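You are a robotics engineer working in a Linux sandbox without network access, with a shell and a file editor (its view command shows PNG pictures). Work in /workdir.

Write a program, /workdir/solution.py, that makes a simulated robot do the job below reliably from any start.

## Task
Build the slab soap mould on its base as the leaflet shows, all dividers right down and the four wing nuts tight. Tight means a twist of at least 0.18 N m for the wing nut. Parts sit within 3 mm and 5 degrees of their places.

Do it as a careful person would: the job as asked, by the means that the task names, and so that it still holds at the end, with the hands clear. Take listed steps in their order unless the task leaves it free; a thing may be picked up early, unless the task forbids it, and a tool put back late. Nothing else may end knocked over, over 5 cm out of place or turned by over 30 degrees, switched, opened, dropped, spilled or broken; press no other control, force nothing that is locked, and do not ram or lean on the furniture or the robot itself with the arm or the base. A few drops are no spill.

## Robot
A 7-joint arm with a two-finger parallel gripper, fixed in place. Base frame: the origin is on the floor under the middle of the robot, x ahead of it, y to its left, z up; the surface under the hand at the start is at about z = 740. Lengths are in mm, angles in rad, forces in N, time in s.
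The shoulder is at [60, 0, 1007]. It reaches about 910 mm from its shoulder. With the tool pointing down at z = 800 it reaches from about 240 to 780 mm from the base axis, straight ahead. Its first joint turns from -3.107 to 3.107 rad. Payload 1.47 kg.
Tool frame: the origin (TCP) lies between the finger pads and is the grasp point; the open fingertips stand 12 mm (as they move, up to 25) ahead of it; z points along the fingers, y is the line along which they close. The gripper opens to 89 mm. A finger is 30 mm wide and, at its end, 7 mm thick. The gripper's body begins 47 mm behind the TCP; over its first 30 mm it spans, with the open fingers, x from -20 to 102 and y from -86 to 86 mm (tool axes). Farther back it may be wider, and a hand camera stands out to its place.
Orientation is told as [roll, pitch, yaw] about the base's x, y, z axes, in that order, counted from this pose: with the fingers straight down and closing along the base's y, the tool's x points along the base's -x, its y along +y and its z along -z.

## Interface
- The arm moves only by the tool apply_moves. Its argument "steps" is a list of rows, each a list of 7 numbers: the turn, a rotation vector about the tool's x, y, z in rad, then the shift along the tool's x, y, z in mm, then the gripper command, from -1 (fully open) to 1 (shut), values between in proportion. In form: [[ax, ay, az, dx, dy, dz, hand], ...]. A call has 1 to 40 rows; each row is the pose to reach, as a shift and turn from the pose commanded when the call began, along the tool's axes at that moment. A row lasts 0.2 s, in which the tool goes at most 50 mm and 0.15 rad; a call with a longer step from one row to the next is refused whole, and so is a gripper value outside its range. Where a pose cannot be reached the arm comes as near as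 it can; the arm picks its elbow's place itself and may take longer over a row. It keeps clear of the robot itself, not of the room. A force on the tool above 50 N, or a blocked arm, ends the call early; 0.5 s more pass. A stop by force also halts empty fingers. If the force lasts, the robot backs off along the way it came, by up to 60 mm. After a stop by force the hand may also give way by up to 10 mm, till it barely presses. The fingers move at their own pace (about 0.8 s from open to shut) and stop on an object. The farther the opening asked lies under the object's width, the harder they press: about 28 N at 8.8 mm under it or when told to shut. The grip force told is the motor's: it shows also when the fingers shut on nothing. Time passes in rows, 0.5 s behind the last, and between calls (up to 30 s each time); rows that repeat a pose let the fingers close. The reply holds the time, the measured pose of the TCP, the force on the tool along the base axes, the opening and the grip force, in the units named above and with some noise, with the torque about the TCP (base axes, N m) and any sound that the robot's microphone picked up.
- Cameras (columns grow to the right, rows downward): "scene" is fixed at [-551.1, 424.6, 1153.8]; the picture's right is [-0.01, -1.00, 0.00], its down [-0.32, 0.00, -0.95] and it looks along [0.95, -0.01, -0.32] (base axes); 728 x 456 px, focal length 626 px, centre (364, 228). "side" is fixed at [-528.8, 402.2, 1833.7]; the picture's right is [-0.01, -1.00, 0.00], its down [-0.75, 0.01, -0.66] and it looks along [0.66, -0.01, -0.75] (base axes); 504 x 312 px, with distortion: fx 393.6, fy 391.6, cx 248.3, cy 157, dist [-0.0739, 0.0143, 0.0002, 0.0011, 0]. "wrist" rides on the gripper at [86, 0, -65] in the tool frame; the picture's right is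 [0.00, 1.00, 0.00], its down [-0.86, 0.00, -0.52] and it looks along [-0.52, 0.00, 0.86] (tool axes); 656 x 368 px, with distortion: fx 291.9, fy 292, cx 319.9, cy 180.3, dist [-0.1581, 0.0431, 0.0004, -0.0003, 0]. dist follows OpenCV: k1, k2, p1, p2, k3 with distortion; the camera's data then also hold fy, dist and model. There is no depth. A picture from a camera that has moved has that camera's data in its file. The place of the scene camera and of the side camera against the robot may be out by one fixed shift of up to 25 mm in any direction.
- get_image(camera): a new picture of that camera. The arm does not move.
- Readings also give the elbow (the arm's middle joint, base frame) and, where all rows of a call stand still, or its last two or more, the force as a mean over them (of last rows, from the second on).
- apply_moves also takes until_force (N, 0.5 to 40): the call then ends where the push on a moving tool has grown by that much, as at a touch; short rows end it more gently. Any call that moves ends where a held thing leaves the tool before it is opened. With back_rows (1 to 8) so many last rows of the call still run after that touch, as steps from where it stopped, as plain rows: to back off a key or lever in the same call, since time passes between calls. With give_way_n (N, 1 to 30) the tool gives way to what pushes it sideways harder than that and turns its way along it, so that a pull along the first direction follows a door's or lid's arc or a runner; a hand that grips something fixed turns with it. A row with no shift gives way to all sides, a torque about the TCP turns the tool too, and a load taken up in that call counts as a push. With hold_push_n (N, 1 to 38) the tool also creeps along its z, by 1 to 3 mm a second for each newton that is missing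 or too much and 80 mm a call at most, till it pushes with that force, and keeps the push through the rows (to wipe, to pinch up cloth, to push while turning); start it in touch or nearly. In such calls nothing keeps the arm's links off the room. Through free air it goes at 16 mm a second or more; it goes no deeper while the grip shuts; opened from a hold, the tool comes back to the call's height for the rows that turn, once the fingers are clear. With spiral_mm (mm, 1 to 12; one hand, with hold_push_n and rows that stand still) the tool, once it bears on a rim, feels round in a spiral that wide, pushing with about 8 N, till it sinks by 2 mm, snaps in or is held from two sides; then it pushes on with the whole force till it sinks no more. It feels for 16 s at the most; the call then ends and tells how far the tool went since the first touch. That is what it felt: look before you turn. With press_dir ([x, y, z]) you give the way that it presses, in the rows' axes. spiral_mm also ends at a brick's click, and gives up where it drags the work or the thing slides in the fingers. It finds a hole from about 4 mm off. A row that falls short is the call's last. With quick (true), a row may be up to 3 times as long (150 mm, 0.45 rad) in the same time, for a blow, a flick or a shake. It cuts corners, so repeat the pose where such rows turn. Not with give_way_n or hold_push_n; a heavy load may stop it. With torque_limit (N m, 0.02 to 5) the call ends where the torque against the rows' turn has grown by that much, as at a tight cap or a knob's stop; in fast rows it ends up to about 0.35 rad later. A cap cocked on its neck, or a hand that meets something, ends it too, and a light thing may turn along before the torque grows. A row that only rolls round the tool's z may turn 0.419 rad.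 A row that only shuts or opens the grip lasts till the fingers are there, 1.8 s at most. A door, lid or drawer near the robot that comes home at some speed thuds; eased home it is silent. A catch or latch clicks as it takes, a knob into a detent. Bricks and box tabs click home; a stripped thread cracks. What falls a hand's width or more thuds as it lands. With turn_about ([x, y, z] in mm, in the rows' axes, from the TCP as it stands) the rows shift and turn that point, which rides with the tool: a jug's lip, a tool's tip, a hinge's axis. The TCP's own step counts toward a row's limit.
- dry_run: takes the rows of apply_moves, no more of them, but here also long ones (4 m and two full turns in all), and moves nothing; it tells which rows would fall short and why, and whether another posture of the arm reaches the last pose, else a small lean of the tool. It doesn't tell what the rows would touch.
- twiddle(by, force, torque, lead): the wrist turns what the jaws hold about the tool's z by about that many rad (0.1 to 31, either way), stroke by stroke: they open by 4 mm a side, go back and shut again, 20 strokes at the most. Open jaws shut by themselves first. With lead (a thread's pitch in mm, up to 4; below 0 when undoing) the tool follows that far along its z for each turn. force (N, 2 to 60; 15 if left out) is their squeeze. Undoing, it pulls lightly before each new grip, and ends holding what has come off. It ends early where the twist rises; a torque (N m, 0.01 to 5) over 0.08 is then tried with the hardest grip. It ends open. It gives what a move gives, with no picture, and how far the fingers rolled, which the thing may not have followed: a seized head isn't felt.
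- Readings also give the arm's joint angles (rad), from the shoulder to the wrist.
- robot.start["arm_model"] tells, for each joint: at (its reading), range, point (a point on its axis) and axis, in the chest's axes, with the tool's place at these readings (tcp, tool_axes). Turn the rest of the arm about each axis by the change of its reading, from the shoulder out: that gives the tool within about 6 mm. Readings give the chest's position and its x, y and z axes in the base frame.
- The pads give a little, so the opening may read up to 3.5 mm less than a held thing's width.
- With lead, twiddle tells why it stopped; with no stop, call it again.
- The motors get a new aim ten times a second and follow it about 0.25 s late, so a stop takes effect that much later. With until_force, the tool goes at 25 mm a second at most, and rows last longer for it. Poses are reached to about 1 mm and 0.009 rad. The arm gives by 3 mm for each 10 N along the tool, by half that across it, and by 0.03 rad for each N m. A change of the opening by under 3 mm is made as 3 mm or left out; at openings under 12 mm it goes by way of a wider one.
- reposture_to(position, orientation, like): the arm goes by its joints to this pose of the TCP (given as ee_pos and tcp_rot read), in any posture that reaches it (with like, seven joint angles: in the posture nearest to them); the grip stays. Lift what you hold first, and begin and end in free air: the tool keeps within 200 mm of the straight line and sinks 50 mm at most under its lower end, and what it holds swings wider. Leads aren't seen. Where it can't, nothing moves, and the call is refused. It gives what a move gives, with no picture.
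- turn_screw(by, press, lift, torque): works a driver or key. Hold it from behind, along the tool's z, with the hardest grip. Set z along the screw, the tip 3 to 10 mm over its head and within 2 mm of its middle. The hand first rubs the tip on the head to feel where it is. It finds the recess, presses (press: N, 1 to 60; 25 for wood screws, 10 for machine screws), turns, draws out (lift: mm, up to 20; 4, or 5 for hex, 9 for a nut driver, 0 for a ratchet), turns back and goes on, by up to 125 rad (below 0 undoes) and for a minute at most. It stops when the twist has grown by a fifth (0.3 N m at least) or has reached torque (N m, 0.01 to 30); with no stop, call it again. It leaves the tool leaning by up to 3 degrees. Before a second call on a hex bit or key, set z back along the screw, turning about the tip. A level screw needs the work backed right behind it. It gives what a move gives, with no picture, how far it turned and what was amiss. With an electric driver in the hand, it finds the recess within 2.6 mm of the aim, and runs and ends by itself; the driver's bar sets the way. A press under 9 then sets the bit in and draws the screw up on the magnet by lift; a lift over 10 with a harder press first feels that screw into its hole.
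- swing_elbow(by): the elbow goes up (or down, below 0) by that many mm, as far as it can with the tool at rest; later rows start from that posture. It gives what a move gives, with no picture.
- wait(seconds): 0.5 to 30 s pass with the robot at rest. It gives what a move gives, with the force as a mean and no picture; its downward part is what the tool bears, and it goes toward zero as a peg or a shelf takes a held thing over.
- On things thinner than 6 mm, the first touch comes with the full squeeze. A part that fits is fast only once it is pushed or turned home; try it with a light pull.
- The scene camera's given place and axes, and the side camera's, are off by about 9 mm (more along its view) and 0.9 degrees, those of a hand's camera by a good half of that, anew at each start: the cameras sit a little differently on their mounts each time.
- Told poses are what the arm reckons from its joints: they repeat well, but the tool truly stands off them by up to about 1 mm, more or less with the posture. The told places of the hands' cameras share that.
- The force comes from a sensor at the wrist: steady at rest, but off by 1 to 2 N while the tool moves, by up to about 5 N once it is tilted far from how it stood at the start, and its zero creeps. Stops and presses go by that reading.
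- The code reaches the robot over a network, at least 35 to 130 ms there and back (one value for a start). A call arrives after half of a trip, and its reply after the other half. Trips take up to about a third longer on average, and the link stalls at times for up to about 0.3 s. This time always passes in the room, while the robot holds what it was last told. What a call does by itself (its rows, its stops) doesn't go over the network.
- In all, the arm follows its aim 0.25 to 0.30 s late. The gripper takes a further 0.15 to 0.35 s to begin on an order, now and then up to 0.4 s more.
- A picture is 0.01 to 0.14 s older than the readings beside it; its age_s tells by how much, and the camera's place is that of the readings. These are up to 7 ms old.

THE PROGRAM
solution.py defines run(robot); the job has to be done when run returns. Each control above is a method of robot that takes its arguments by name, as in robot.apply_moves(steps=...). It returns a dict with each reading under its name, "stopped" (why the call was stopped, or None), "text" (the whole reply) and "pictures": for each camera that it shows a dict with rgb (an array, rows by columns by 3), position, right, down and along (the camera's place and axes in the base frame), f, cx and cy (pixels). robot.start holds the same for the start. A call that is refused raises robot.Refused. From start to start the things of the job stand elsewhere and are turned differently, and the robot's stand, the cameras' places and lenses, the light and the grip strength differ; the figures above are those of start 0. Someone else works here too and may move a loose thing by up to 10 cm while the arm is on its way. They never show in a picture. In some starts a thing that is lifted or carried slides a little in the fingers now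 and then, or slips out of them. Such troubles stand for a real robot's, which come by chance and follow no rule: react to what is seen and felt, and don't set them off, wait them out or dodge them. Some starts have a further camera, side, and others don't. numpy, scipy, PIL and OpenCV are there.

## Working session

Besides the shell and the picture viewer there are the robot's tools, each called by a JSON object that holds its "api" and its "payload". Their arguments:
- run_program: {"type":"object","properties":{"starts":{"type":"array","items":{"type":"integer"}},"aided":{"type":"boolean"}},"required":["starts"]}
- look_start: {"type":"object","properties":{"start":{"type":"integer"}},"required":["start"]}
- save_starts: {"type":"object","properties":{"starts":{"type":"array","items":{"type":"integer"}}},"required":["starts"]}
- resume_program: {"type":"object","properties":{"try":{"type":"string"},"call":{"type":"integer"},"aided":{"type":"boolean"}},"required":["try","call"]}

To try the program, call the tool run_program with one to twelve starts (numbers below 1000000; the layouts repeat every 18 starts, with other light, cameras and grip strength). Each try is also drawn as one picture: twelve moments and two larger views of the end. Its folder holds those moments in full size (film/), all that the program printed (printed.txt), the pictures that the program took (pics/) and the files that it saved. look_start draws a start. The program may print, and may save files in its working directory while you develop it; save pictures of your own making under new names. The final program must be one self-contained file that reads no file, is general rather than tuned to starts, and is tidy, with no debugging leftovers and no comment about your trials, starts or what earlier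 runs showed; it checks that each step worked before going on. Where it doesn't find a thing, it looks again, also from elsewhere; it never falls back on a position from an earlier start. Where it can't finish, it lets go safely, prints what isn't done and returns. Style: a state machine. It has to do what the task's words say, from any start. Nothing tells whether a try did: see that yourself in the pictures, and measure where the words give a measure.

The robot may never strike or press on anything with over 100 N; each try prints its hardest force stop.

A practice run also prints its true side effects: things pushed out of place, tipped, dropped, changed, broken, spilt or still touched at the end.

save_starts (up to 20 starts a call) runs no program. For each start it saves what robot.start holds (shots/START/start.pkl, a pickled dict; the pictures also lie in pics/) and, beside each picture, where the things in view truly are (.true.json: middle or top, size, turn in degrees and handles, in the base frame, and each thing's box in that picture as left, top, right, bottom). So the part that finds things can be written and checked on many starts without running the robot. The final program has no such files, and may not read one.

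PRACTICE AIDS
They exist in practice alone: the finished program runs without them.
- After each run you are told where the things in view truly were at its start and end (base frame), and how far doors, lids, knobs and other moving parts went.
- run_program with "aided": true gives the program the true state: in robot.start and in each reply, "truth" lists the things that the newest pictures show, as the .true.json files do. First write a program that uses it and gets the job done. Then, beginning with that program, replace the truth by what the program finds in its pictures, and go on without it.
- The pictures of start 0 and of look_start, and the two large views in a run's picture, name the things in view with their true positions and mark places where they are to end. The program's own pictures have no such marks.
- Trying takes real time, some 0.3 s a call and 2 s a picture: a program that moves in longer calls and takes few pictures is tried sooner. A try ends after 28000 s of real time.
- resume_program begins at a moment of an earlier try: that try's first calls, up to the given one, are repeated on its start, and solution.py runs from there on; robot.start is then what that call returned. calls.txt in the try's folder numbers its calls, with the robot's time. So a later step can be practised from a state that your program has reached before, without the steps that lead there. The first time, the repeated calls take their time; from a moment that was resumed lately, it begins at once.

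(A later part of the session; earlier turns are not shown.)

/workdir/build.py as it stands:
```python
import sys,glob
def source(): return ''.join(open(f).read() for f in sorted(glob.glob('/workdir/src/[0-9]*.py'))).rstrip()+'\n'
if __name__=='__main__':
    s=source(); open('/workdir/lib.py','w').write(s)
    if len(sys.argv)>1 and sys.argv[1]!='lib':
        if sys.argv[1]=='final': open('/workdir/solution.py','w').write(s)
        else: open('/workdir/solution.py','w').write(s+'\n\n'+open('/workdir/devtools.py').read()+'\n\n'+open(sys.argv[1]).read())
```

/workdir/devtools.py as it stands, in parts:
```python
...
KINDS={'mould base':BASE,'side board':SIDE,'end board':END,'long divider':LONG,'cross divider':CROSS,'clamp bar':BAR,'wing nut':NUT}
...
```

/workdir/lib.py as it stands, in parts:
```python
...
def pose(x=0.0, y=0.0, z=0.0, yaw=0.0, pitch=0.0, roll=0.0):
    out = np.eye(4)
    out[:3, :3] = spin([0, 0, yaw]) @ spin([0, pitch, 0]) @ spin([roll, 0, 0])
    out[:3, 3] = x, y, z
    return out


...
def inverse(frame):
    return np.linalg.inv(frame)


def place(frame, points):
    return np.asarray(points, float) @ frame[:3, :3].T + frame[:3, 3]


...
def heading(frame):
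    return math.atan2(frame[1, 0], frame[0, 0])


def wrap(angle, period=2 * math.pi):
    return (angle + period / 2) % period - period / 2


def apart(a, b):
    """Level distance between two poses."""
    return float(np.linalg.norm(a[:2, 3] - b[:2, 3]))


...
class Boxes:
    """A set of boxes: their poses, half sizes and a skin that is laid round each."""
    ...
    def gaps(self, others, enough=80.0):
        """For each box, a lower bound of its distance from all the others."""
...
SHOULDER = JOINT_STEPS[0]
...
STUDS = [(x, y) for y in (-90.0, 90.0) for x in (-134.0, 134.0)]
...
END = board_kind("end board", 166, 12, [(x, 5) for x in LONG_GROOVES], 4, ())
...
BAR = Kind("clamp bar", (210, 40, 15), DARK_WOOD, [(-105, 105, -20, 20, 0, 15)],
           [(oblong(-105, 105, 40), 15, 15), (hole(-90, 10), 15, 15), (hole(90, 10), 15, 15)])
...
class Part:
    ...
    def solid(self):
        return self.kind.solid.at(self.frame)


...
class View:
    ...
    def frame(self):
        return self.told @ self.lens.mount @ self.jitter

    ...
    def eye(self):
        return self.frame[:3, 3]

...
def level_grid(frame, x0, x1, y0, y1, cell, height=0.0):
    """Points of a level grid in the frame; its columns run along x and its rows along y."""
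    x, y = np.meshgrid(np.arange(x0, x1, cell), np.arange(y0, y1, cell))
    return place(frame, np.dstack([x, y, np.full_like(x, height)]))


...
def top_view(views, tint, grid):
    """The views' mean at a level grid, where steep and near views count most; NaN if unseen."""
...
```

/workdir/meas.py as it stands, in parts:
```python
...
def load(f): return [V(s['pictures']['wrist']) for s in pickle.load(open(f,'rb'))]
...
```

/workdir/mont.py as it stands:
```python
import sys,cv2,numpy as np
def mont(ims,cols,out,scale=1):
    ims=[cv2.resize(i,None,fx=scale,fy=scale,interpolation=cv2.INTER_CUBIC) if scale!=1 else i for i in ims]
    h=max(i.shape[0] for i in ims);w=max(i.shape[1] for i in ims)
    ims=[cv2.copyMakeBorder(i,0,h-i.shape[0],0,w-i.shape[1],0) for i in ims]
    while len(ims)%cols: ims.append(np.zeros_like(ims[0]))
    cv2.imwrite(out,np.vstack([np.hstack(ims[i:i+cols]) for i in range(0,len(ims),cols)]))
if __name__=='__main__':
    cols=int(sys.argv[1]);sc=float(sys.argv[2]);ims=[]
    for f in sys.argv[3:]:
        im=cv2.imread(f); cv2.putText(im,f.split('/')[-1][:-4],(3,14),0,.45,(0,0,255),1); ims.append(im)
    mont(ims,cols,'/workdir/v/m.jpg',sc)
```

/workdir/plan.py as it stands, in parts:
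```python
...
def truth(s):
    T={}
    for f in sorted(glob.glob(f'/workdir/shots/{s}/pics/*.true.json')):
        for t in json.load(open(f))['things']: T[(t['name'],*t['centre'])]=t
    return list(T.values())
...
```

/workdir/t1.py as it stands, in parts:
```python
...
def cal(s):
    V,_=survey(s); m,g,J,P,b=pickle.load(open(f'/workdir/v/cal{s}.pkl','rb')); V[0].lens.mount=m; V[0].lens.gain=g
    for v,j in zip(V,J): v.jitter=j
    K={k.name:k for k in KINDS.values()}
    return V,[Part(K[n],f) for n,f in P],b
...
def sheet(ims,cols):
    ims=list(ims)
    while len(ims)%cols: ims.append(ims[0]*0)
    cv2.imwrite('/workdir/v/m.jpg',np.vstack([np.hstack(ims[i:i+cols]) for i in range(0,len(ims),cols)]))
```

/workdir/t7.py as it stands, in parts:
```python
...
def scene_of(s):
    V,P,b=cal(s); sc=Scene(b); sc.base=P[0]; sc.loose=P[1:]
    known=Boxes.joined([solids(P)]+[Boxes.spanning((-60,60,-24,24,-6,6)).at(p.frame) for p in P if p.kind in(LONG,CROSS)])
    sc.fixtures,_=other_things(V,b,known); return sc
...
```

View /workdir/start0/pics/000_scene.png

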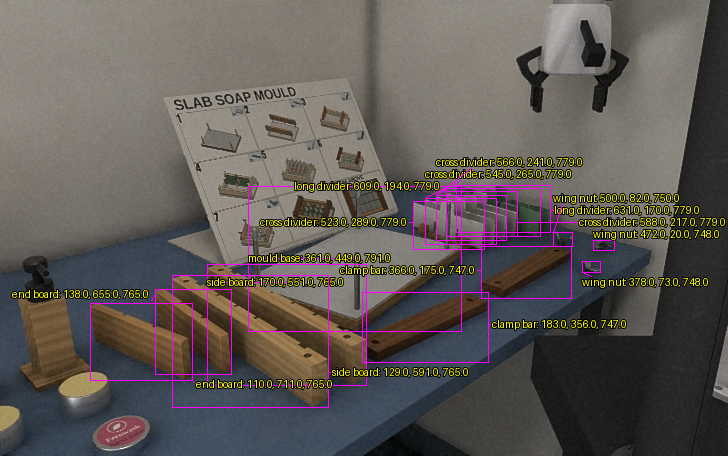

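View /workdir/runs/013_start0/film.png

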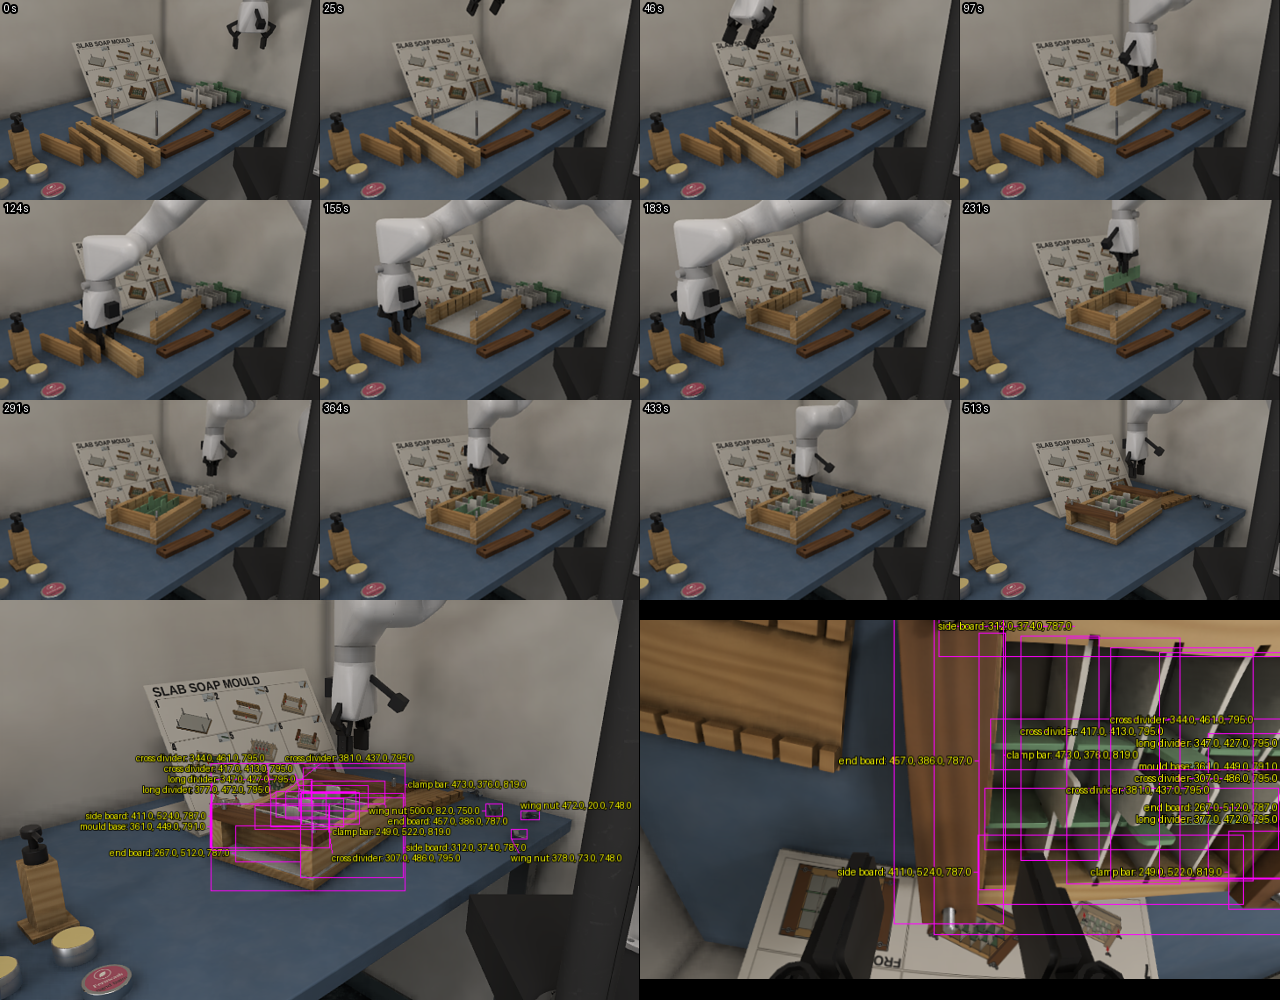

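```bash
cd /workdir; python3 build.py lib; cat plan.py | head -30; cat > q3.py <<'E'
from t7 import *
from plan import truth
for s in range(18):
    try: V,P,b=cal(s)
    except Exception as e: print(s,'no cal',e); continue
    T=truth(s); I=inverse(b)
    base=P[0].frame
    st=[round(apart(base@pose(x,y),pose(*SHOULDER))) for x,y in STUDS]
    print(s,'bench',b[:2,3].round(),round(np.degrees(heading(b))),'sh',place(I,SHOULDER)[:2].round(),'base',place(I,base[:3,3])[:2].round(),round(np.degrees(wrap(heading(I@base),np.pi))),'studs',st)
    print('    ',[(tuple(int(v) for v in place(I,t['centre'])[:2].round()),round(t['tilt']),round(wrap(t['yaw']-np.degrees(heading(b)),360)),round(apart(pose(*t['centre']),pose(*SHOULDER)))) for t in T if t['name']=='wing nut'])
E
python3 q3.py
```

```text
import json,glob,numpy as np,cv2
from mont import mont
def truth(s):
    T={}
    for f in sorted(glob.glob(f'/workdir/shots/{s}/pics/*.true.json')):
        for t in json.load(open(f))['things']: T[(t['name'],*t['centre'])]=t
    return list(T.values())
if __name__=='__main__':
  ims=[]
  for s in range(18):
    im=np.full((600,600,3),255,np.uint8); k=.5
    f=lambda p:(int((950-p[1])*k),int((900-p[0])*k))
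    cv2.circle(im,f([60,0]),int(710*k),(0,0,255),1); cv2.circle(im,f([60,0]),5,(0,0,255),-1); cv2.circle(im,f([60,0]),int(200*k),(0,0,255),1)
    for t in truth(s):
        a=np.radians(t['yaw']); R=np.array([[np.cos(a),-np.sin(a)],[np.sin(a),np.cos(a)]]); c=np.array(t['centre'][:2]); h=np.array(t['size'][:2])/2
        P=[c+R@(h*q) for q in [(1,1),(1,-1),(-1,-1),(-1,1)]]
        col={'mould base':(100,100,100),'side board':(0,120,200),'end board':(0,160,255),'clamp bar':(0,0,140),'long divider':(0,160,0),'cross divider':(200,100,100),'wing nut':(0,0,0)}.get(t['name'],(255,0,255))
        if t['name']=='wing nut' and t['tilt']>20: col=(255,0,0)
        cv2.polylines(im,[np.array([f(p) for p in P])],True,col,1,cv2.LINE_AA)
        if 'board' in t['name']: cv2.line(im,f(c),f(c+R@[0,25]),col,1)
        if t['name']=='mould base':
            for q in [(1,1),(1,-1),(-1,-1),(-1,1)]: cv2.circle(im,f(c+R@(np.array([134,90])*q)),2,col,-1)
    cv2.putText(im,str(s),(5,25),0,1,(0,0,0),2); ims.append(im)
  mont(ims[:9],3,'v/p0.jpg'); mont(ims[9:],3,'v/p1.jpg')
0 bench [474. -69.] -45 sh [-342. -244.] base [-446.  286.] 11 studs [469, 470, 643, 645]
     [((-168, 33), 90, 50, 326), ((-64, 62), 90, -28, 412), ((-88, 126), 0, 82, 448)]
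1 bench [ 507. -105.] -45 sh [-390. -242.] base [-434.  258.] 0 studs [446, 420, 616, 597]
     [((-139, 52), 90, 22, 386), ((-88, 41), 0, 75, 413), ((-69, 105), 0, 82, 472)]
2 bench [ 544. -140.] -45 sh [-441. -244.] base [-460.  240.] 1 studs [419, 414, 591, 588]
     [((-162, 46), 0, 86, 402), ((-95, 48), 90, -84, 453), ((-168, 126), 0, 85, 460)]
3 bench [ 510. -105.] -45 sh [-392. -244.] base [-448.  284.] 9 studs [453, 469, 629, 641]
     [((-144, 150), 0, 89, 466), ((-47, 75), 90, 90, 470), ((-212, 143), 0, 97, 427)]
4 no cal [Errno 2] No such file or directory: '/workdir/v/cal4.pkl'
5 bench [ 236. -382.] -90 sh [-382. -176.] base [-439.  247.] 7 studs [365, 359, 535, 532]
     [((-164, 167), 0, 92, 406), ((-12, 88), 90, 99, 455), ((-109, 124), 0, 112, 406)]
6 bench [580. -35.] -45 sh [-392. -344.] base [-462.  286.] 3 studs [568, 552, 742, 729]
     [((-125, 43), 90, -99, 470), ((-38, 100), 0, 80, 568), ((-139, 151), 0, 99, 556)]
7 bench [476.   5.] -45 sh [-291. -298.] base [-448.  286.] 10 studs [544, 519, 716, 697]
     [((-122, 52), 0, 45, 388), ((-49, 42), 90, 7, 417), ((-114, 145), 0, 111, 477)]
8 bench [510.  36.] -45 sh [-293. -344.] base [-436.  227.] -2 studs [562, 476, 720, 655]
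     [((-216, 128), 90, 129, 478), ((-48, 157), 0, 87, 557), ((-93, 103), 0, 71, 489)]
9 bench [ 510. -105.] -45 sh [-392. -244.] base [-442.  280.] 3 studs [462, 450, 635, 626]
     [((-104, 46), 0, 63, 409), ((-40, 42), 0, 51, 453), ((-239, 118), 90, -49, 393)]
10 bench [ 286. -283.] -90 sh [-283. -226.] base [-441.  283.] 4 studs [499, 429, 660, 609]
     [((-94, 52), 0, 55, 336), ((-25, 47), 90, -114, 376), ((-174, 153), 0, 84, 394)]
11 bench [510. -30.] -45 sh [-339. -298.] base [-451.  280.] 2 studs [540, 494, 708, 673]
     [((-177, 147), 0, 88, 473), ((-58, 87), 90, 64, 477), ((-232, 173), 0, 76, 483)]
12 bench [580. -35.] -45 sh [-392. -344.] base [-447.  267.] 4 studs [543, 536, 718, 713]
     [((-90, 54), 0, 72, 500), ((-37, 45), 90, -37, 527), ((-129, 88), 0, 92, 506)]
13 bench [508.  37.] -45 sh [-291. -344.] base [-450.  291.] -3 studs [628, 537, 786, 716]
     [((-197, 161), 0, 51, 513), ((-49, 150), 90, -137, 550), ((-103, 108), 0, 83, 489)]
14 bench [510. -30.] -45 sh [-339. -298.] base [-455.  284.] 5 studs [538, 503, 708, 682]
     [((-124, 51), 90, 134, 410), ((-55, 23), 90, 117, 429), ((-57, 87), 90, 35, 477)]
15 bench [ 508. -104.] -45 sh [-390. -244.] base [-443.  296.] 0 studs [487, 456, 657, 634]
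     [((-126, 45), 0, 70, 391), ((-51, 48), 0, 76, 447), ((-107, 108), 0, 108, 452)]
16 bench [508.  37.] -45 sh [-291. -344.] base [-444.  277.] 3 studs [594, 538, 761, 718]
     [((-180, 108), 90, -111, 465), ((-53, 82), 0, 86, 487), ((-250, 113), 0, 132, 459)]
17 bench [512. -31.] -45 sh [-342. -298.] base [-457.  260.] -3 studs [537, 462, 698, 642]
     [((-73, 146), 0, 70, 519), ((-80, 73), 0, 89, 454), ((-177, 132), 0, 65, 460)]
```

```bash
cd /workdir; cat tv.py t6.py ov.py; python3 - <<'E'
import json
d=json.load(open('/workdir/shots/5/pics/000_scene.true.json')) if __import__('os').path.exists('/workdir/shots/5/pics/000_scene.true.json') else None
import glob
print(glob.glob('/workdir/shots/5/**',recursive=True))
print(d if not d else [t for t in (d if isinstance(d,list) else d.get('things',[])) if 'nut' in t['name']])
E
```

```text
from t1 import *
import sys
ims=[]
for s in map(int,sys.argv[1:]):
    V,b=survey(s)
    balance_on_brightest(V); b=find_bench(V)
    g=level_grid(b,-1100,60,-30,700,1.5,10)
    im=np.dstack([top_view(V,c,g) for c in np.eye(3)])
    im=np.clip(np.sqrt(np.nan_to_num(im).clip(0))*200,0,255).astype(np.uint8)[::-1].copy()
    cv2.putText(im,str(s),(5,25),0,1,(255,255,0),2)
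    ims.append(im)
while len(ims)%2: ims.append(ims[0]*0)
cv2.imwrite('v/m.jpg',np.vstack([np.hstack(ims[i:i+2]) for i in range(0,len(ims),2)])[...,::-1])
from t1 import *
import sys
ims=[]
for s in map(int,sys.argv[1:]):
    V,P,b=cal(s); t=time.time()
    D=[p for p in P if p.kind in(LONG,CROSS)]
    known=Boxes.joined([p.solid for p in P]+[Boxes.spanning((-60,60,-24,24,-6,6)).at(p.frame) for p in D])
    B,small=other_things(V,b,known); print(s,len(B.halves),len(small),round(time.time()-t,1))
    g=level_grid(b,-1100,60,-30,700,2.2,10)
    im=np.dstack([top_view(V,c,g) for c in np.eye(3)])
    im=np.clip(np.sqrt(np.nan_to_num(im).clip(0))*200,0,255).astype(np.uint8)[::-1].copy()
    px=lambda p:np.int32(np.c_[(place(inverse(b),p)[:,0]+1100)/2.2,im.shape[0]-(place(inverse(b),p)[:,1]+30)/2.2])
    for f,h in zip(B.frames,B.halves):
        c=place(f,np.array([[-1,-1,1],[1,-1,1],[1,1,1],[-1,1,1]])*h); cv2.polylines(im,[px(c)],True,(255,0,0),1)
    for p in small: cv2.circle(im,tuple(map(int,px([p])[0])),9,(0,255,0),1)
    cv2.putText(im,str(s),(5,25),0,1,(255,255,0),2); ims.append(im)
while len(ims)%3: ims.append(ims[0]*0)
cv2.imwrite('v/m.jpg',np.vstack([np.hstack(ims[i:i+3]) for i in range(0,len(ims),3)])[...,::-1])
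"""python3 ov.py jobfile picture [scale x0 y0 x1 y1]"""
import sys,json,glob,os
exec(open('/workdir/lib.py').read()); exec(open('/workdir/devtools.py').read())
class R: n=0
def view_file(f,lens,opening=WIDEST):
    j=json.load(open(f[:-4]+'.json')); j['rgb']=cv2.imread(f)[...,::-1].copy(); v=View(j,lens); return View(j,lens,v.told@inverse(CAMERA_IN_TOOL),opening)
def overlay(v,parts,k=2,box=None):
    im=cv2.resize(np.ascontiguousarray(v.rgb[...,::-1]),None,fx=k,fy=k,interpolation=cv2.INTER_CUBIC)
    for p in parts:
        if not len(p.kind.points): continue
        P=place(p.frame,p.kind.points); ok=~solids(parts,p).hide(v.eye,P)
        for x,y in v.project(P)[ok]: cv2.circle(im,(int(((x+.5)*k-.5)*16),int(((y+.5)*k-.5)*16)),16,(0,0,255),-1,cv2.LINE_AA,4)
    if box: im=im[box[1]*k:box[3]*k,box[0]*k:box[2]*k]
    return im
if __name__=='__main__':
    job,_=load_job(R(),sys.argv[1]); v=view_file(sys.argv[2],job.arm.lens); a=list(map(int,sys.argv[3:]))
    cv2.imwrite('/workdir/v/m.jpg',overlay(v,job.scene.parts,a[0] if a else 2,a[1:]))
['/workdir/shots/5/', '/workdir/shots/5/start.pkl', '/workdir/shots/5/pics', '/workdir/shots/5/pics/000_wrist.true.json', '/workdir/shots/5/pics/000_scene.png', '/workdir/shots/5/pics/000_side.true.json', '/workdir/shots/5/pics/000_wrist.json', '/workdir/shots/5/pics/000_scene.json', '/workdir/shots/5/pics/000_scene.true.json', '/workdir/shots/5/pics/000_wrist.png', '/workdir/shots/5/pics/000_side.json', '/workdir/shots/5/pics/000_side.png']
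[{'name': 'wing nut', 'centre': [403.0, -218.0, 750.0], 'size': [39.0, 16.0, 20.0], 'yaw': 2.0, 'tilt': 0, 'foot_top_z': [740.0, 760.0], 'box': [433, 249, 448, 258]}, {'name': 'wing nut', 'centre': [324.0, -370.0, 748.0], 'size': [39.0, 16.0, 20.0], 'yaw': 9.0, 'tilt': 90, 'foot_top_z': [740.0, 756.0], 'box': [485, 243, 500, 249]}, {'name': 'wing nut', 'centre': [360.0, -273.0, 750.0], 'size': [39.0, 16.0, 20.0], 'yaw': 22.0, 'tilt': 0, 'foot_top_z': [740.0, 760.0], 'box': [457, 247, 473, 256]}]
```

```bash
cd /workdir; cat > q4.py <<'E'
from t1 import *
ims=[]
for s in range(18):
    try: V,P,b=cal(s)
    except Exception: continue
    g=level_grid(b,-300,30,-20,420,1.1,8)
    im=np.dstack([top_view(V,c,g) for c in np.eye(3)])
    im=np.clip(np.sqrt(np.nan_to_num(im).clip(0))*260,0,255).astype(np.uint8)[::-1,:,::-1].copy()
    cv2.putText(im,str(s),(5,25),0,1,(255,255,0),2); ims.append(im)
sheet(ims,6)
E
python3 q4.py
```

```text
(no output)
```

View /workdir/v/m.jpg

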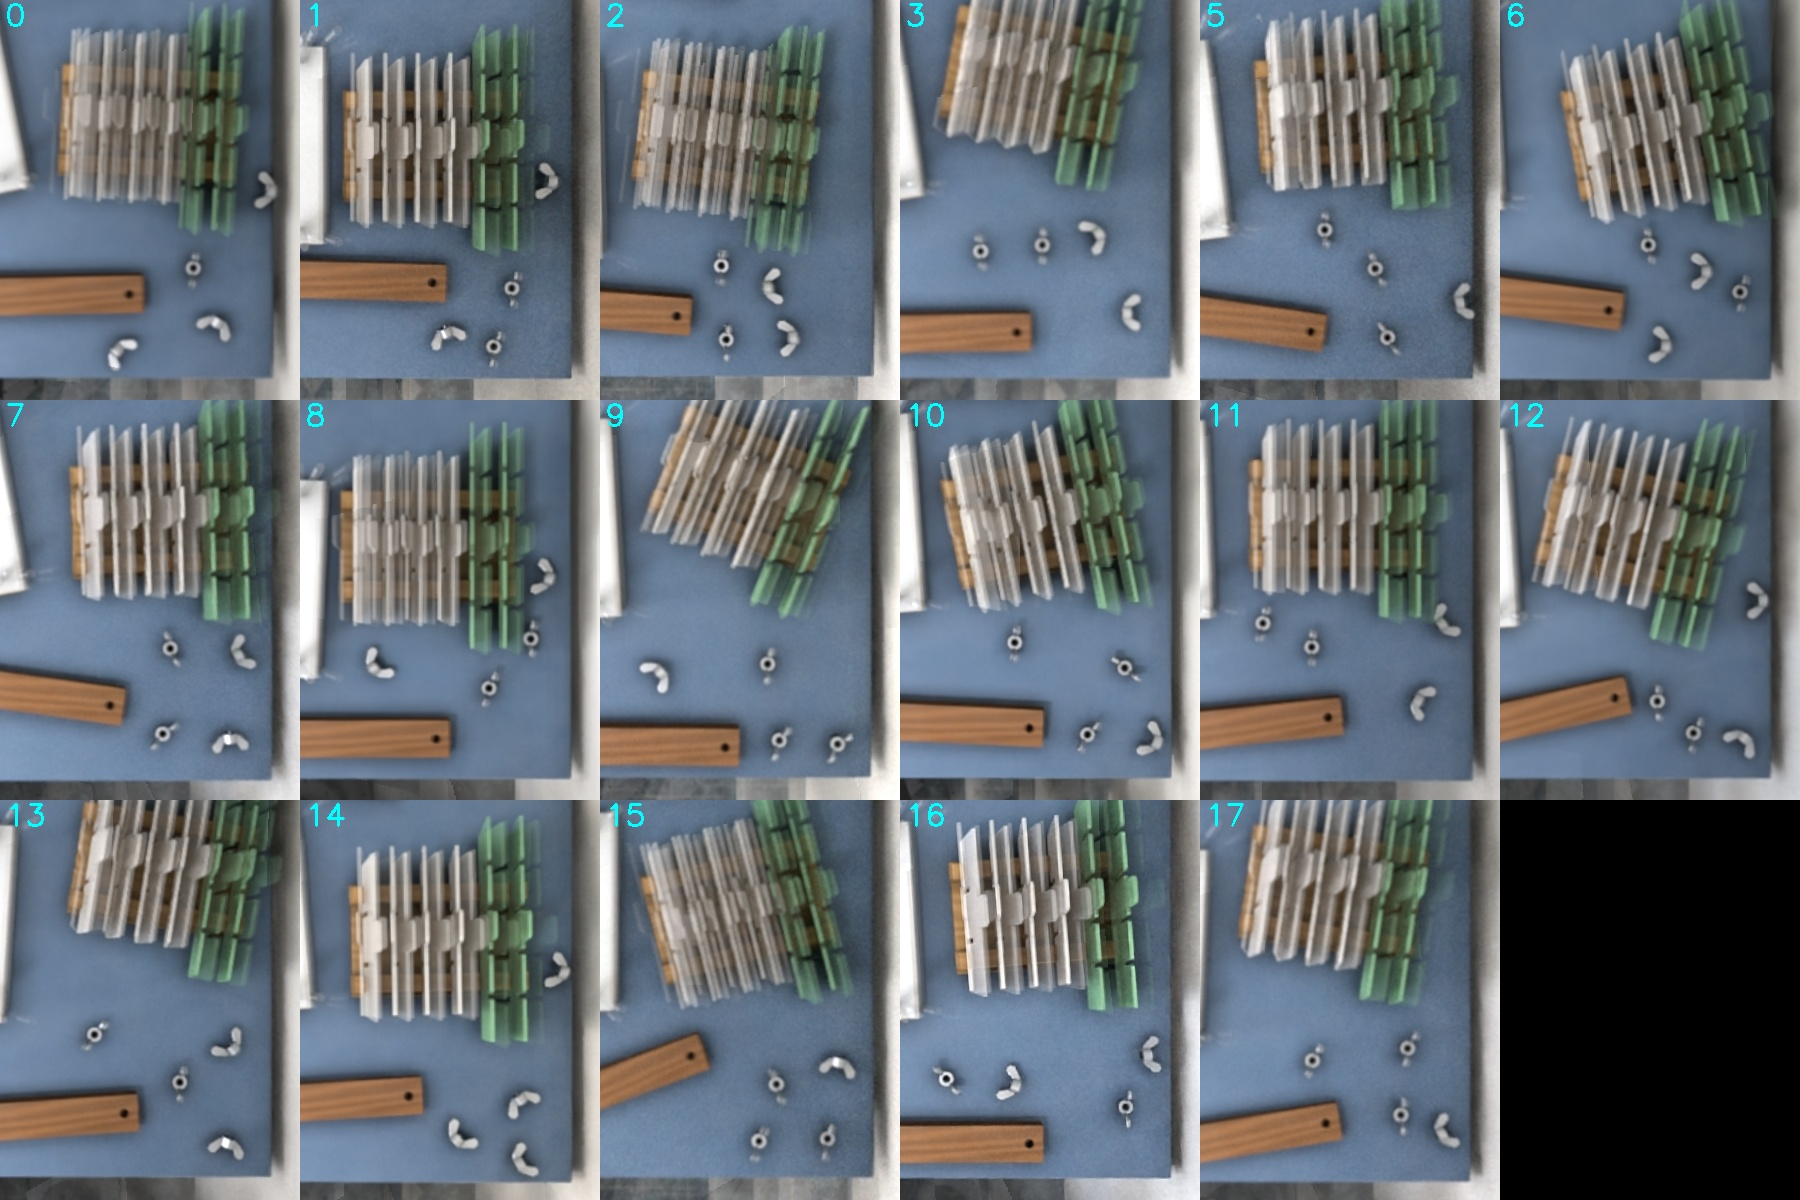

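```bash
cd /workdir; grep -E "part rel|fit|== .* (insert|release)" runs/013_start0/printed.txt | cut -c1-150 | sed -n 1,75p
```

```text
   fit side boardx1 0.99 [0.24 0.36 0.00 | -0 -0 -0]
   fit side boardx1 0.95 [-0.26 0.08 0.35 | -1 0 -1]
   fit basex1 1.00 [0.48 0.36 0.00 | 0 -0 0]
== 52 insert side board 67
   part rel seat [-0.06 -0.13 85.31 | 1 -1 1] F [ 0.  -0.3 -1.4] M [ 0.06 -0.01  0.01] 
   part rel seat [0.19 0.04 76.01 | 1 -1 1] F [-0.1  0.  -1.7] M [ 0.01 -0.02  0.01] 
   part rel seat [-0.03 -0.08 41.11 | -1 -1 1] F [ 0.2 -0.2 -1.5] M [ 0.04  0.03 -0.01] 
   part rel seat [0.33 -0.08 3.21 | -1 -1 1] F [-0.3 -0.3 -1.3] M [ 0.05 -0.04  0.  ] 
   part rel seat [0.08 0.11 0.71 | -1 -1 1] F [-0.6 -0.3 -0.2] M [0.09 0.12 0.07] STOP
== 58 release side board 74
   fit side boardx1 0.99 [0.59 0.04 0.00 | 0 -0 1]
   fit side boardx1 1.00 [-0.02 0.15 0.00 | 0 -0 -1]
   fit side boardx1 0.93 [-0.05 0.24 0.09 | -3 1 2]
   fit basex2 0.99 [-1.03 -0.68 0.00 | -0 0 1]
== 75 insert side board 85
   part rel seat [0.73 0.19 84.65 | 3 -0 -1] F [ 0.2 -0.5 -1.8] M [ 0.07  0.04 -0.01] 
   part rel seat [-0.30 -0.25 75.35 | 3 -0 -1] F [-0.3 -0.2 -1.7] M [ 0.04 -0.03  0.01] 
   part rel seat [-0.41 -0.08 40.65 | 3 -0 -1] F [ 0.1 -0.3 -1.6] M [0.06 0.02 0.  ] 
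   part rel seat [-0.55 -0.06 2.75 | 3 -0 -1] F [ 0.3 -0.1 -1.3] M [0.03 0.04 0.01] 
   part rel seat [-0.11 -0.82 0.35 | 1 -0 1] F [-1.5 -2.5  4.7] M [ 0.02 -0.02  0.08] 
== 81 release side board 92
   fit side boardx1 0.99 [0.10 -0.91 0.00 | 0 -0 -2]
   fit end boardx1 0.80 [-0.98 0.22 -0.00 | 0 0 2]
   fit end boardx1 0.97 [0.36 0.05 -0.34 | -1 -1 -1]
   fit basex3 0.99 [0.67 -0.25 0.00 | 0 0 0]
   fit side boardx1 1.00 [0.34 0.04 0.00 | -0 -0 0]
   fit side boardx1 0.98 [-0.11 0.04 0.00 | 0 0 -1]
== 98 insert end board 102
   part rel seat [-0.05 0.06 53.62 | -1 -1 -6] F [ 0.1 -0.4 -0.6] M [0.05 0.02 0.  ] 
   part rel seat [0.14 0.21 44.22 | -3 -1 -4] F [-0.1  0.3 -0.6] M [0.04 0.04 0.04] 
   part rel seat [0.15 0.31 25.12 | -1 -1 -6] F [-0.2 -0.4 -0.4] M [ 0.06 -0.03  0.  ] 
   part rel seat [-0.19 0.45 3.22 | -1 -1 -6] F [ 0.  -0.3 -0.4] M [ 0.04 -0.01  0.01] 
   part rel seat [-0.97 0.18 0.22 | -1 -1 -6] F [-0.5 -1.6  4.8] M [-0.06  0.05  0.  ] 
== 104 release end board 108
   fit end boardx1 0.93 [0.04 0.11 -0.00 | -0 -0 -5]
   fit end boardx1 0.83 [-0.81 0.45 -0.00 | -0 0 -2]
   fit end boardx1 0.85 [-0.64 0.06 -1.45 | -1 8 -0]
   fit basex4 0.99 [-0.15 0.66 0.00 | 0 -0 1]
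   fit side boardx1 0.00 [0.00 -0.00 0.00 | 0 -0 -0]
   fit side boardx1 0.98 [0.05 -0.01 0.00 | -0 -0 0]
== 120 insert end board 121
   part rel seat [0.24 -0.52 53.49 | -3 -1 0] F [ 0.  -0.4 -0.2] M [ 0.06 -0.02  0.  ] 
   part rel seat [0.64 -0.12 47.09 | -1 -5 -2] F [-2.4 -2.3  4.6] M [ 0.17  0.   -0.04] 
   part rel seat [-0.50 -0.05 25.24 | -3 1 -2] F [-1.1 -2.2 -0.2] M [0.04 0.02 0.  ] 
   part rel seat [-0.48 -0.28 3.74 | -1 5 -2] F [-1.6 -1.5  1.6] M [ 0.01  0.09 -0.07] 
   part rel seat [0.33 -0.42 -0.04 | -3 6 -2] F [-0.5  0.2  3. ] M [-0.22  0.2  -0.05] 
== 126 release end board 134
   fit end boardx1 0.86 [0.85 -0.47 -0.00 | 0 0 -2]
   fit long dividerx1 0.90 [-0.06 -0.05 -0.00 | 0 0 -2]
   fit long dividerx1 0.82 [-0.16 -0.04 0.22 | 0 -12 1]
   fit basex5 0.94 [0.36 -0.16 0.00 | 0 -0 -2]
   fit end boardx1 0.00 [-0.00 0.00 0.00 | 0 -0 -0]
   fit end boardx1 0.66 [-0.12 0.19 -0.00 | -0 0 1]
== 145 insert long divider 151
   part rel seat [-0.22 -0.04 53.59 | 2 0 3] F [-0.3 -0.4 -0.1] M [ 0.05 -0.04  0.  ] 
   part rel seat [-0.41 0.44 44.59 | 2 0 3] F [ 0.  -0.1 -0.1] M [0.03 0.01 0.01] 
   part rel seat [-0.57 -0.06 25.09 | 2 2 3] F [-1.4  0.4 -0.2] M [ 0.04  0.03 -0.01] 
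   part rel seat [-0.61 -0.17 3.69 | 2 0 2] F [-2.1  1.3  0. ] M [ 0.01 -0.02  0.01] 
   part rel seat [-0.23 1.16 0.88 | 5 -10 -1] F [-3.3  1.   4.9] M [-0.23 -0.27 -0.08] 
== 151 release long divider 162
   fit long dividerx1 0.91 [-0.44 1.19 -0.00 | -0 -0 -3]
   fit long dividerx1 0.94 [-0.85 -0.12 -0.00 | -0 0 -1]
   fit long dividerx1 0.83 [0.57 -0.00 0.44 | 0 -7 -2]
   fit basex6 0.87 [0.07 -0.15 0.00 | -0 -0 -0]
   fit end boardx1 0.00 [0.00 -0.00 -0.00 | 0 -0 0]
   fit end boardx1 1.00 [0.01 -0.02 0.00 | -0 -0 -0]
== 168 insert long divider 180
   part rel seat [0.02 0.26 53.20 | 2 2 -4] F [-0.1 -0.5 -0.3] M [ 0.08 -0.02  0.01] 
   part rel seat [-0.55 0.21 44.60 | 2 4 -4] F [-1.7  0.7  0. ] M [0.08 0.   0.01] 
   part rel seat [-0.71 0.43 25.60 | 2 6 -4] F [-2.1  0.9 -0.5] M [ 0.07  0.1  -0.01] 
   part rel seat [-0.77 0.30 3.80 | 2 1 -4] F [-2.4  1.5  0.3] M [-0.01 -0.02  0.  ] 
   part rel seat [-0.57 0.83 0.80 | 3 -5 -5] F [-3.9  1.4  4.5] M [-0.18 -0.18 -0.08] 
== 174 release long divider 193
   fit long dividerx1 0.90 [-0.54 0.54 0.00 | -0 -0 -2]
   fit cross dividerx1 0.96 [0.20 0.05 -0.00 | 0 0 -0]
```

```bash
cd /workdir; python3 t6.py 8 9 10 11 16 13
```

```text
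8 45 9 1.8
9 105 7 1.7
10 76 7 1.6
11 72 5 1.4
16 49 7 1.4
13 57 7 1.5
```

View /workdir/v/m.jpg

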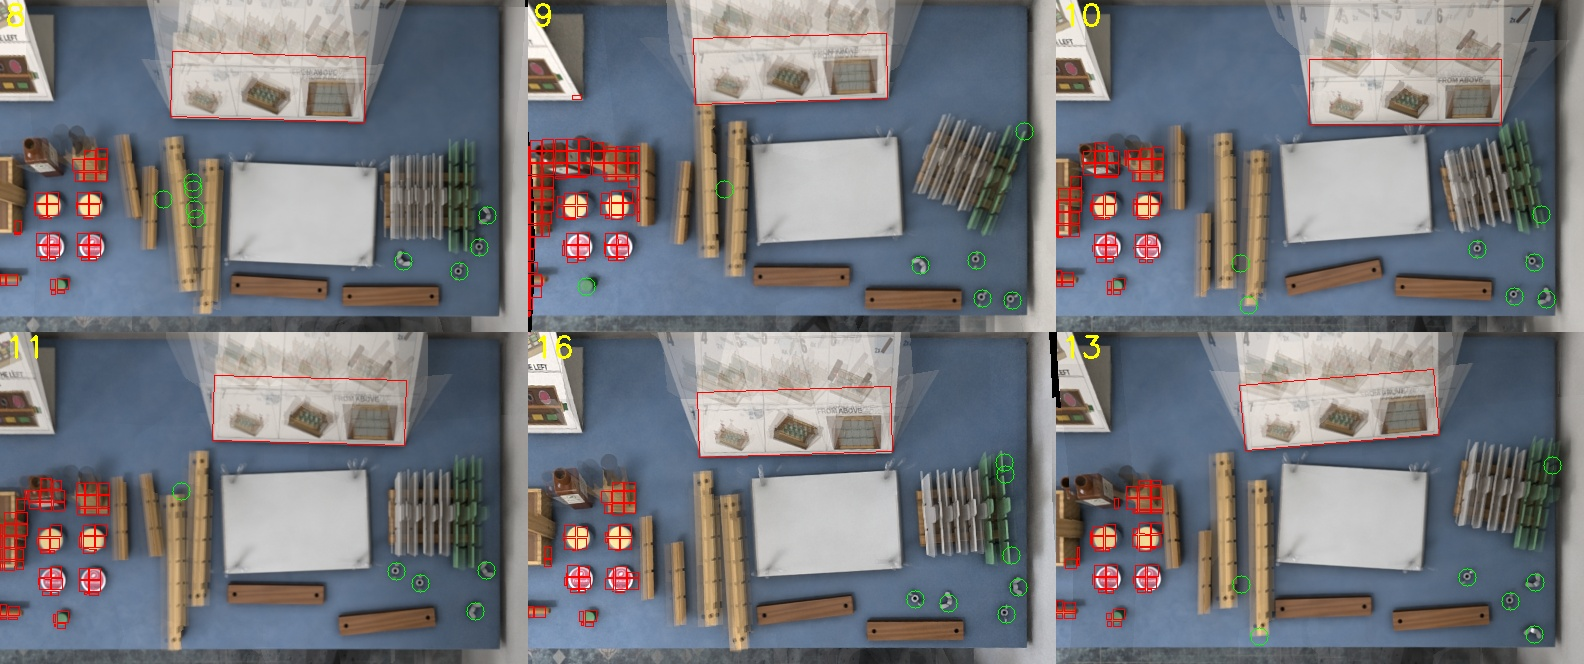

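```bash
cd /workdir; cat > q5.py <<'E'
from t7 import *
from plan import truth
import collections
for s in (8,11,13,9,10,16):
    sc=scene_of(s); I=inverse(sc.bench)
    print(s,'bar-base gap',[round(float(p.solid.gaps(Boxes(sc.base.solid.frames[:1],sc.base.solid.halves[:1])).min()),1) for p in sc.loose if p.kind is BAR])
    e=min([p for p in sc.loose if p.kind is END],key=lambda p:place(I,p.frame[:3,3])[0])
    F=sc.fixtures; L=inverse(e.frame)@F.frames
    near=[(round(f[0,3]),round(f[1,3]),*h[:2].round().astype(int).tolist(),round(2*h[2])) for f,h in zip(L,F.halves) if abs(f[1,3])<75 and abs(f[0,3])<130]
    print('  end',place(I,e.frame[:3,3]).round(),round(apart(e.frame,pose(*SHOULDER))),sorted(near))
print([(t['name'],t['size']) for t in truth(10) if t['name'] not in KINDS and 'nut' not in t['name']])
E
python3 q5.py
```

```text
8 bar-base gap [33.5, 46.1]
  end [-811.  300.   -1.] 826 [(-72, -54, 12, 10, 106), (-47, -58, 12, 12, 165), (-22, -63, 10, 11, 194)]
11 bar-base gap [24.4, 80.0]
  end [-831.  282.   -1.] 760 [(-75, -66, 12, 12, 122), (-74, -39, 12, 12, 114), (-48, -67, 12, 12, 170), (-47, -40, 12, 12, 178), (-25, -67, 12, 7, 186), (-25, -40, 12, 8, 210), (16, -74, 12, 10, 52), (16, -47, 12, 12, 80), (43, -50, 11, 12, 98), (59, -59, 2, 2, 58), (111, -62, 12, 12, 62)]
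13 bar-base gap [80.0, 64.3]
  end [-839.  267.   -0.] 821 [(-106, -58, 12, 4, 55), (-104, -33, 11, 5, 34), (-87, -60, 12, 12, 154), (-85, -34, 11, 12, 154), (-60, -62, 12, 12, 178), (-58, -35, 12, 12, 218), (-42, -63, 12, 3, 50), (-40, -36, 12, 3, 78), (-6, -66, 12, 12, 58), (-4, -39, 12, 12, 82), (21, -67, 12, 12, 66), (23, -42, 11, 12, 93), (39, -49, 5, 2, 63), (40, -69, 12, 5, 50), (88, -54, 12, 12, 66), (115, -57, 10, 12, 58)]
9 bar-base gap [80.0, 53.3]
  end [-832.  287.    0.] 689 [(-88, -61, 12, 4, 18), (-88, -34, 12, 4, 26), (-68, -61, 12, 12, 146), (-68, -34, 12, 12, 130), (-41, -61, 12, 12, 202), (-41, -34, 12, 12, 207), (-20, -61, 12, 6, 231), (-14, -34, 12, 12, 234), (13, -26, 3, 12, 26), (19, -74, 12, 12, 54), (19, -48, 11, 12, 78), (40, -26, 3, 12, 26), (46, -74, 12, 12, 66), (46, -47, 12, 12, 90), (61, -59, 0, 0, 66), (64, -26, 3, 9, 26), (65, -74, 12, 5, 50), (112, -60, 10, 12, 66)]
10 bar-base gap [80.0, 50.9]
  end [-825.  321.    0.] 769 [(-43, -50, 12, 12, 106), (-16, -50, 12, 12, 178), (9, -50, 12, 10, 210), (56, -57, 12, 12, 82), (83, -58, 10, 12, 98), (98, -69, 0, 0, 50)]
16 bar-base gap [53.1, 80.0]
  end [-833.  200.   -0.] 768 [(-112, -39, 12, 11, 194), (-111, -66, 12, 12, 170), (-63, -49, 12, 12, 82), (-36, -50, 12, 12, 90), (-21, -70, 4, 0, 42), (-21, -62, 0, 0, 50), (27, -63, 12, 12, 66), (33, -37, 12, 6, 82), (54, -64, 12, 12, 58), (54, -37, 12, 12, 82), (70, -66, 10, 2, 26)]
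[]
```

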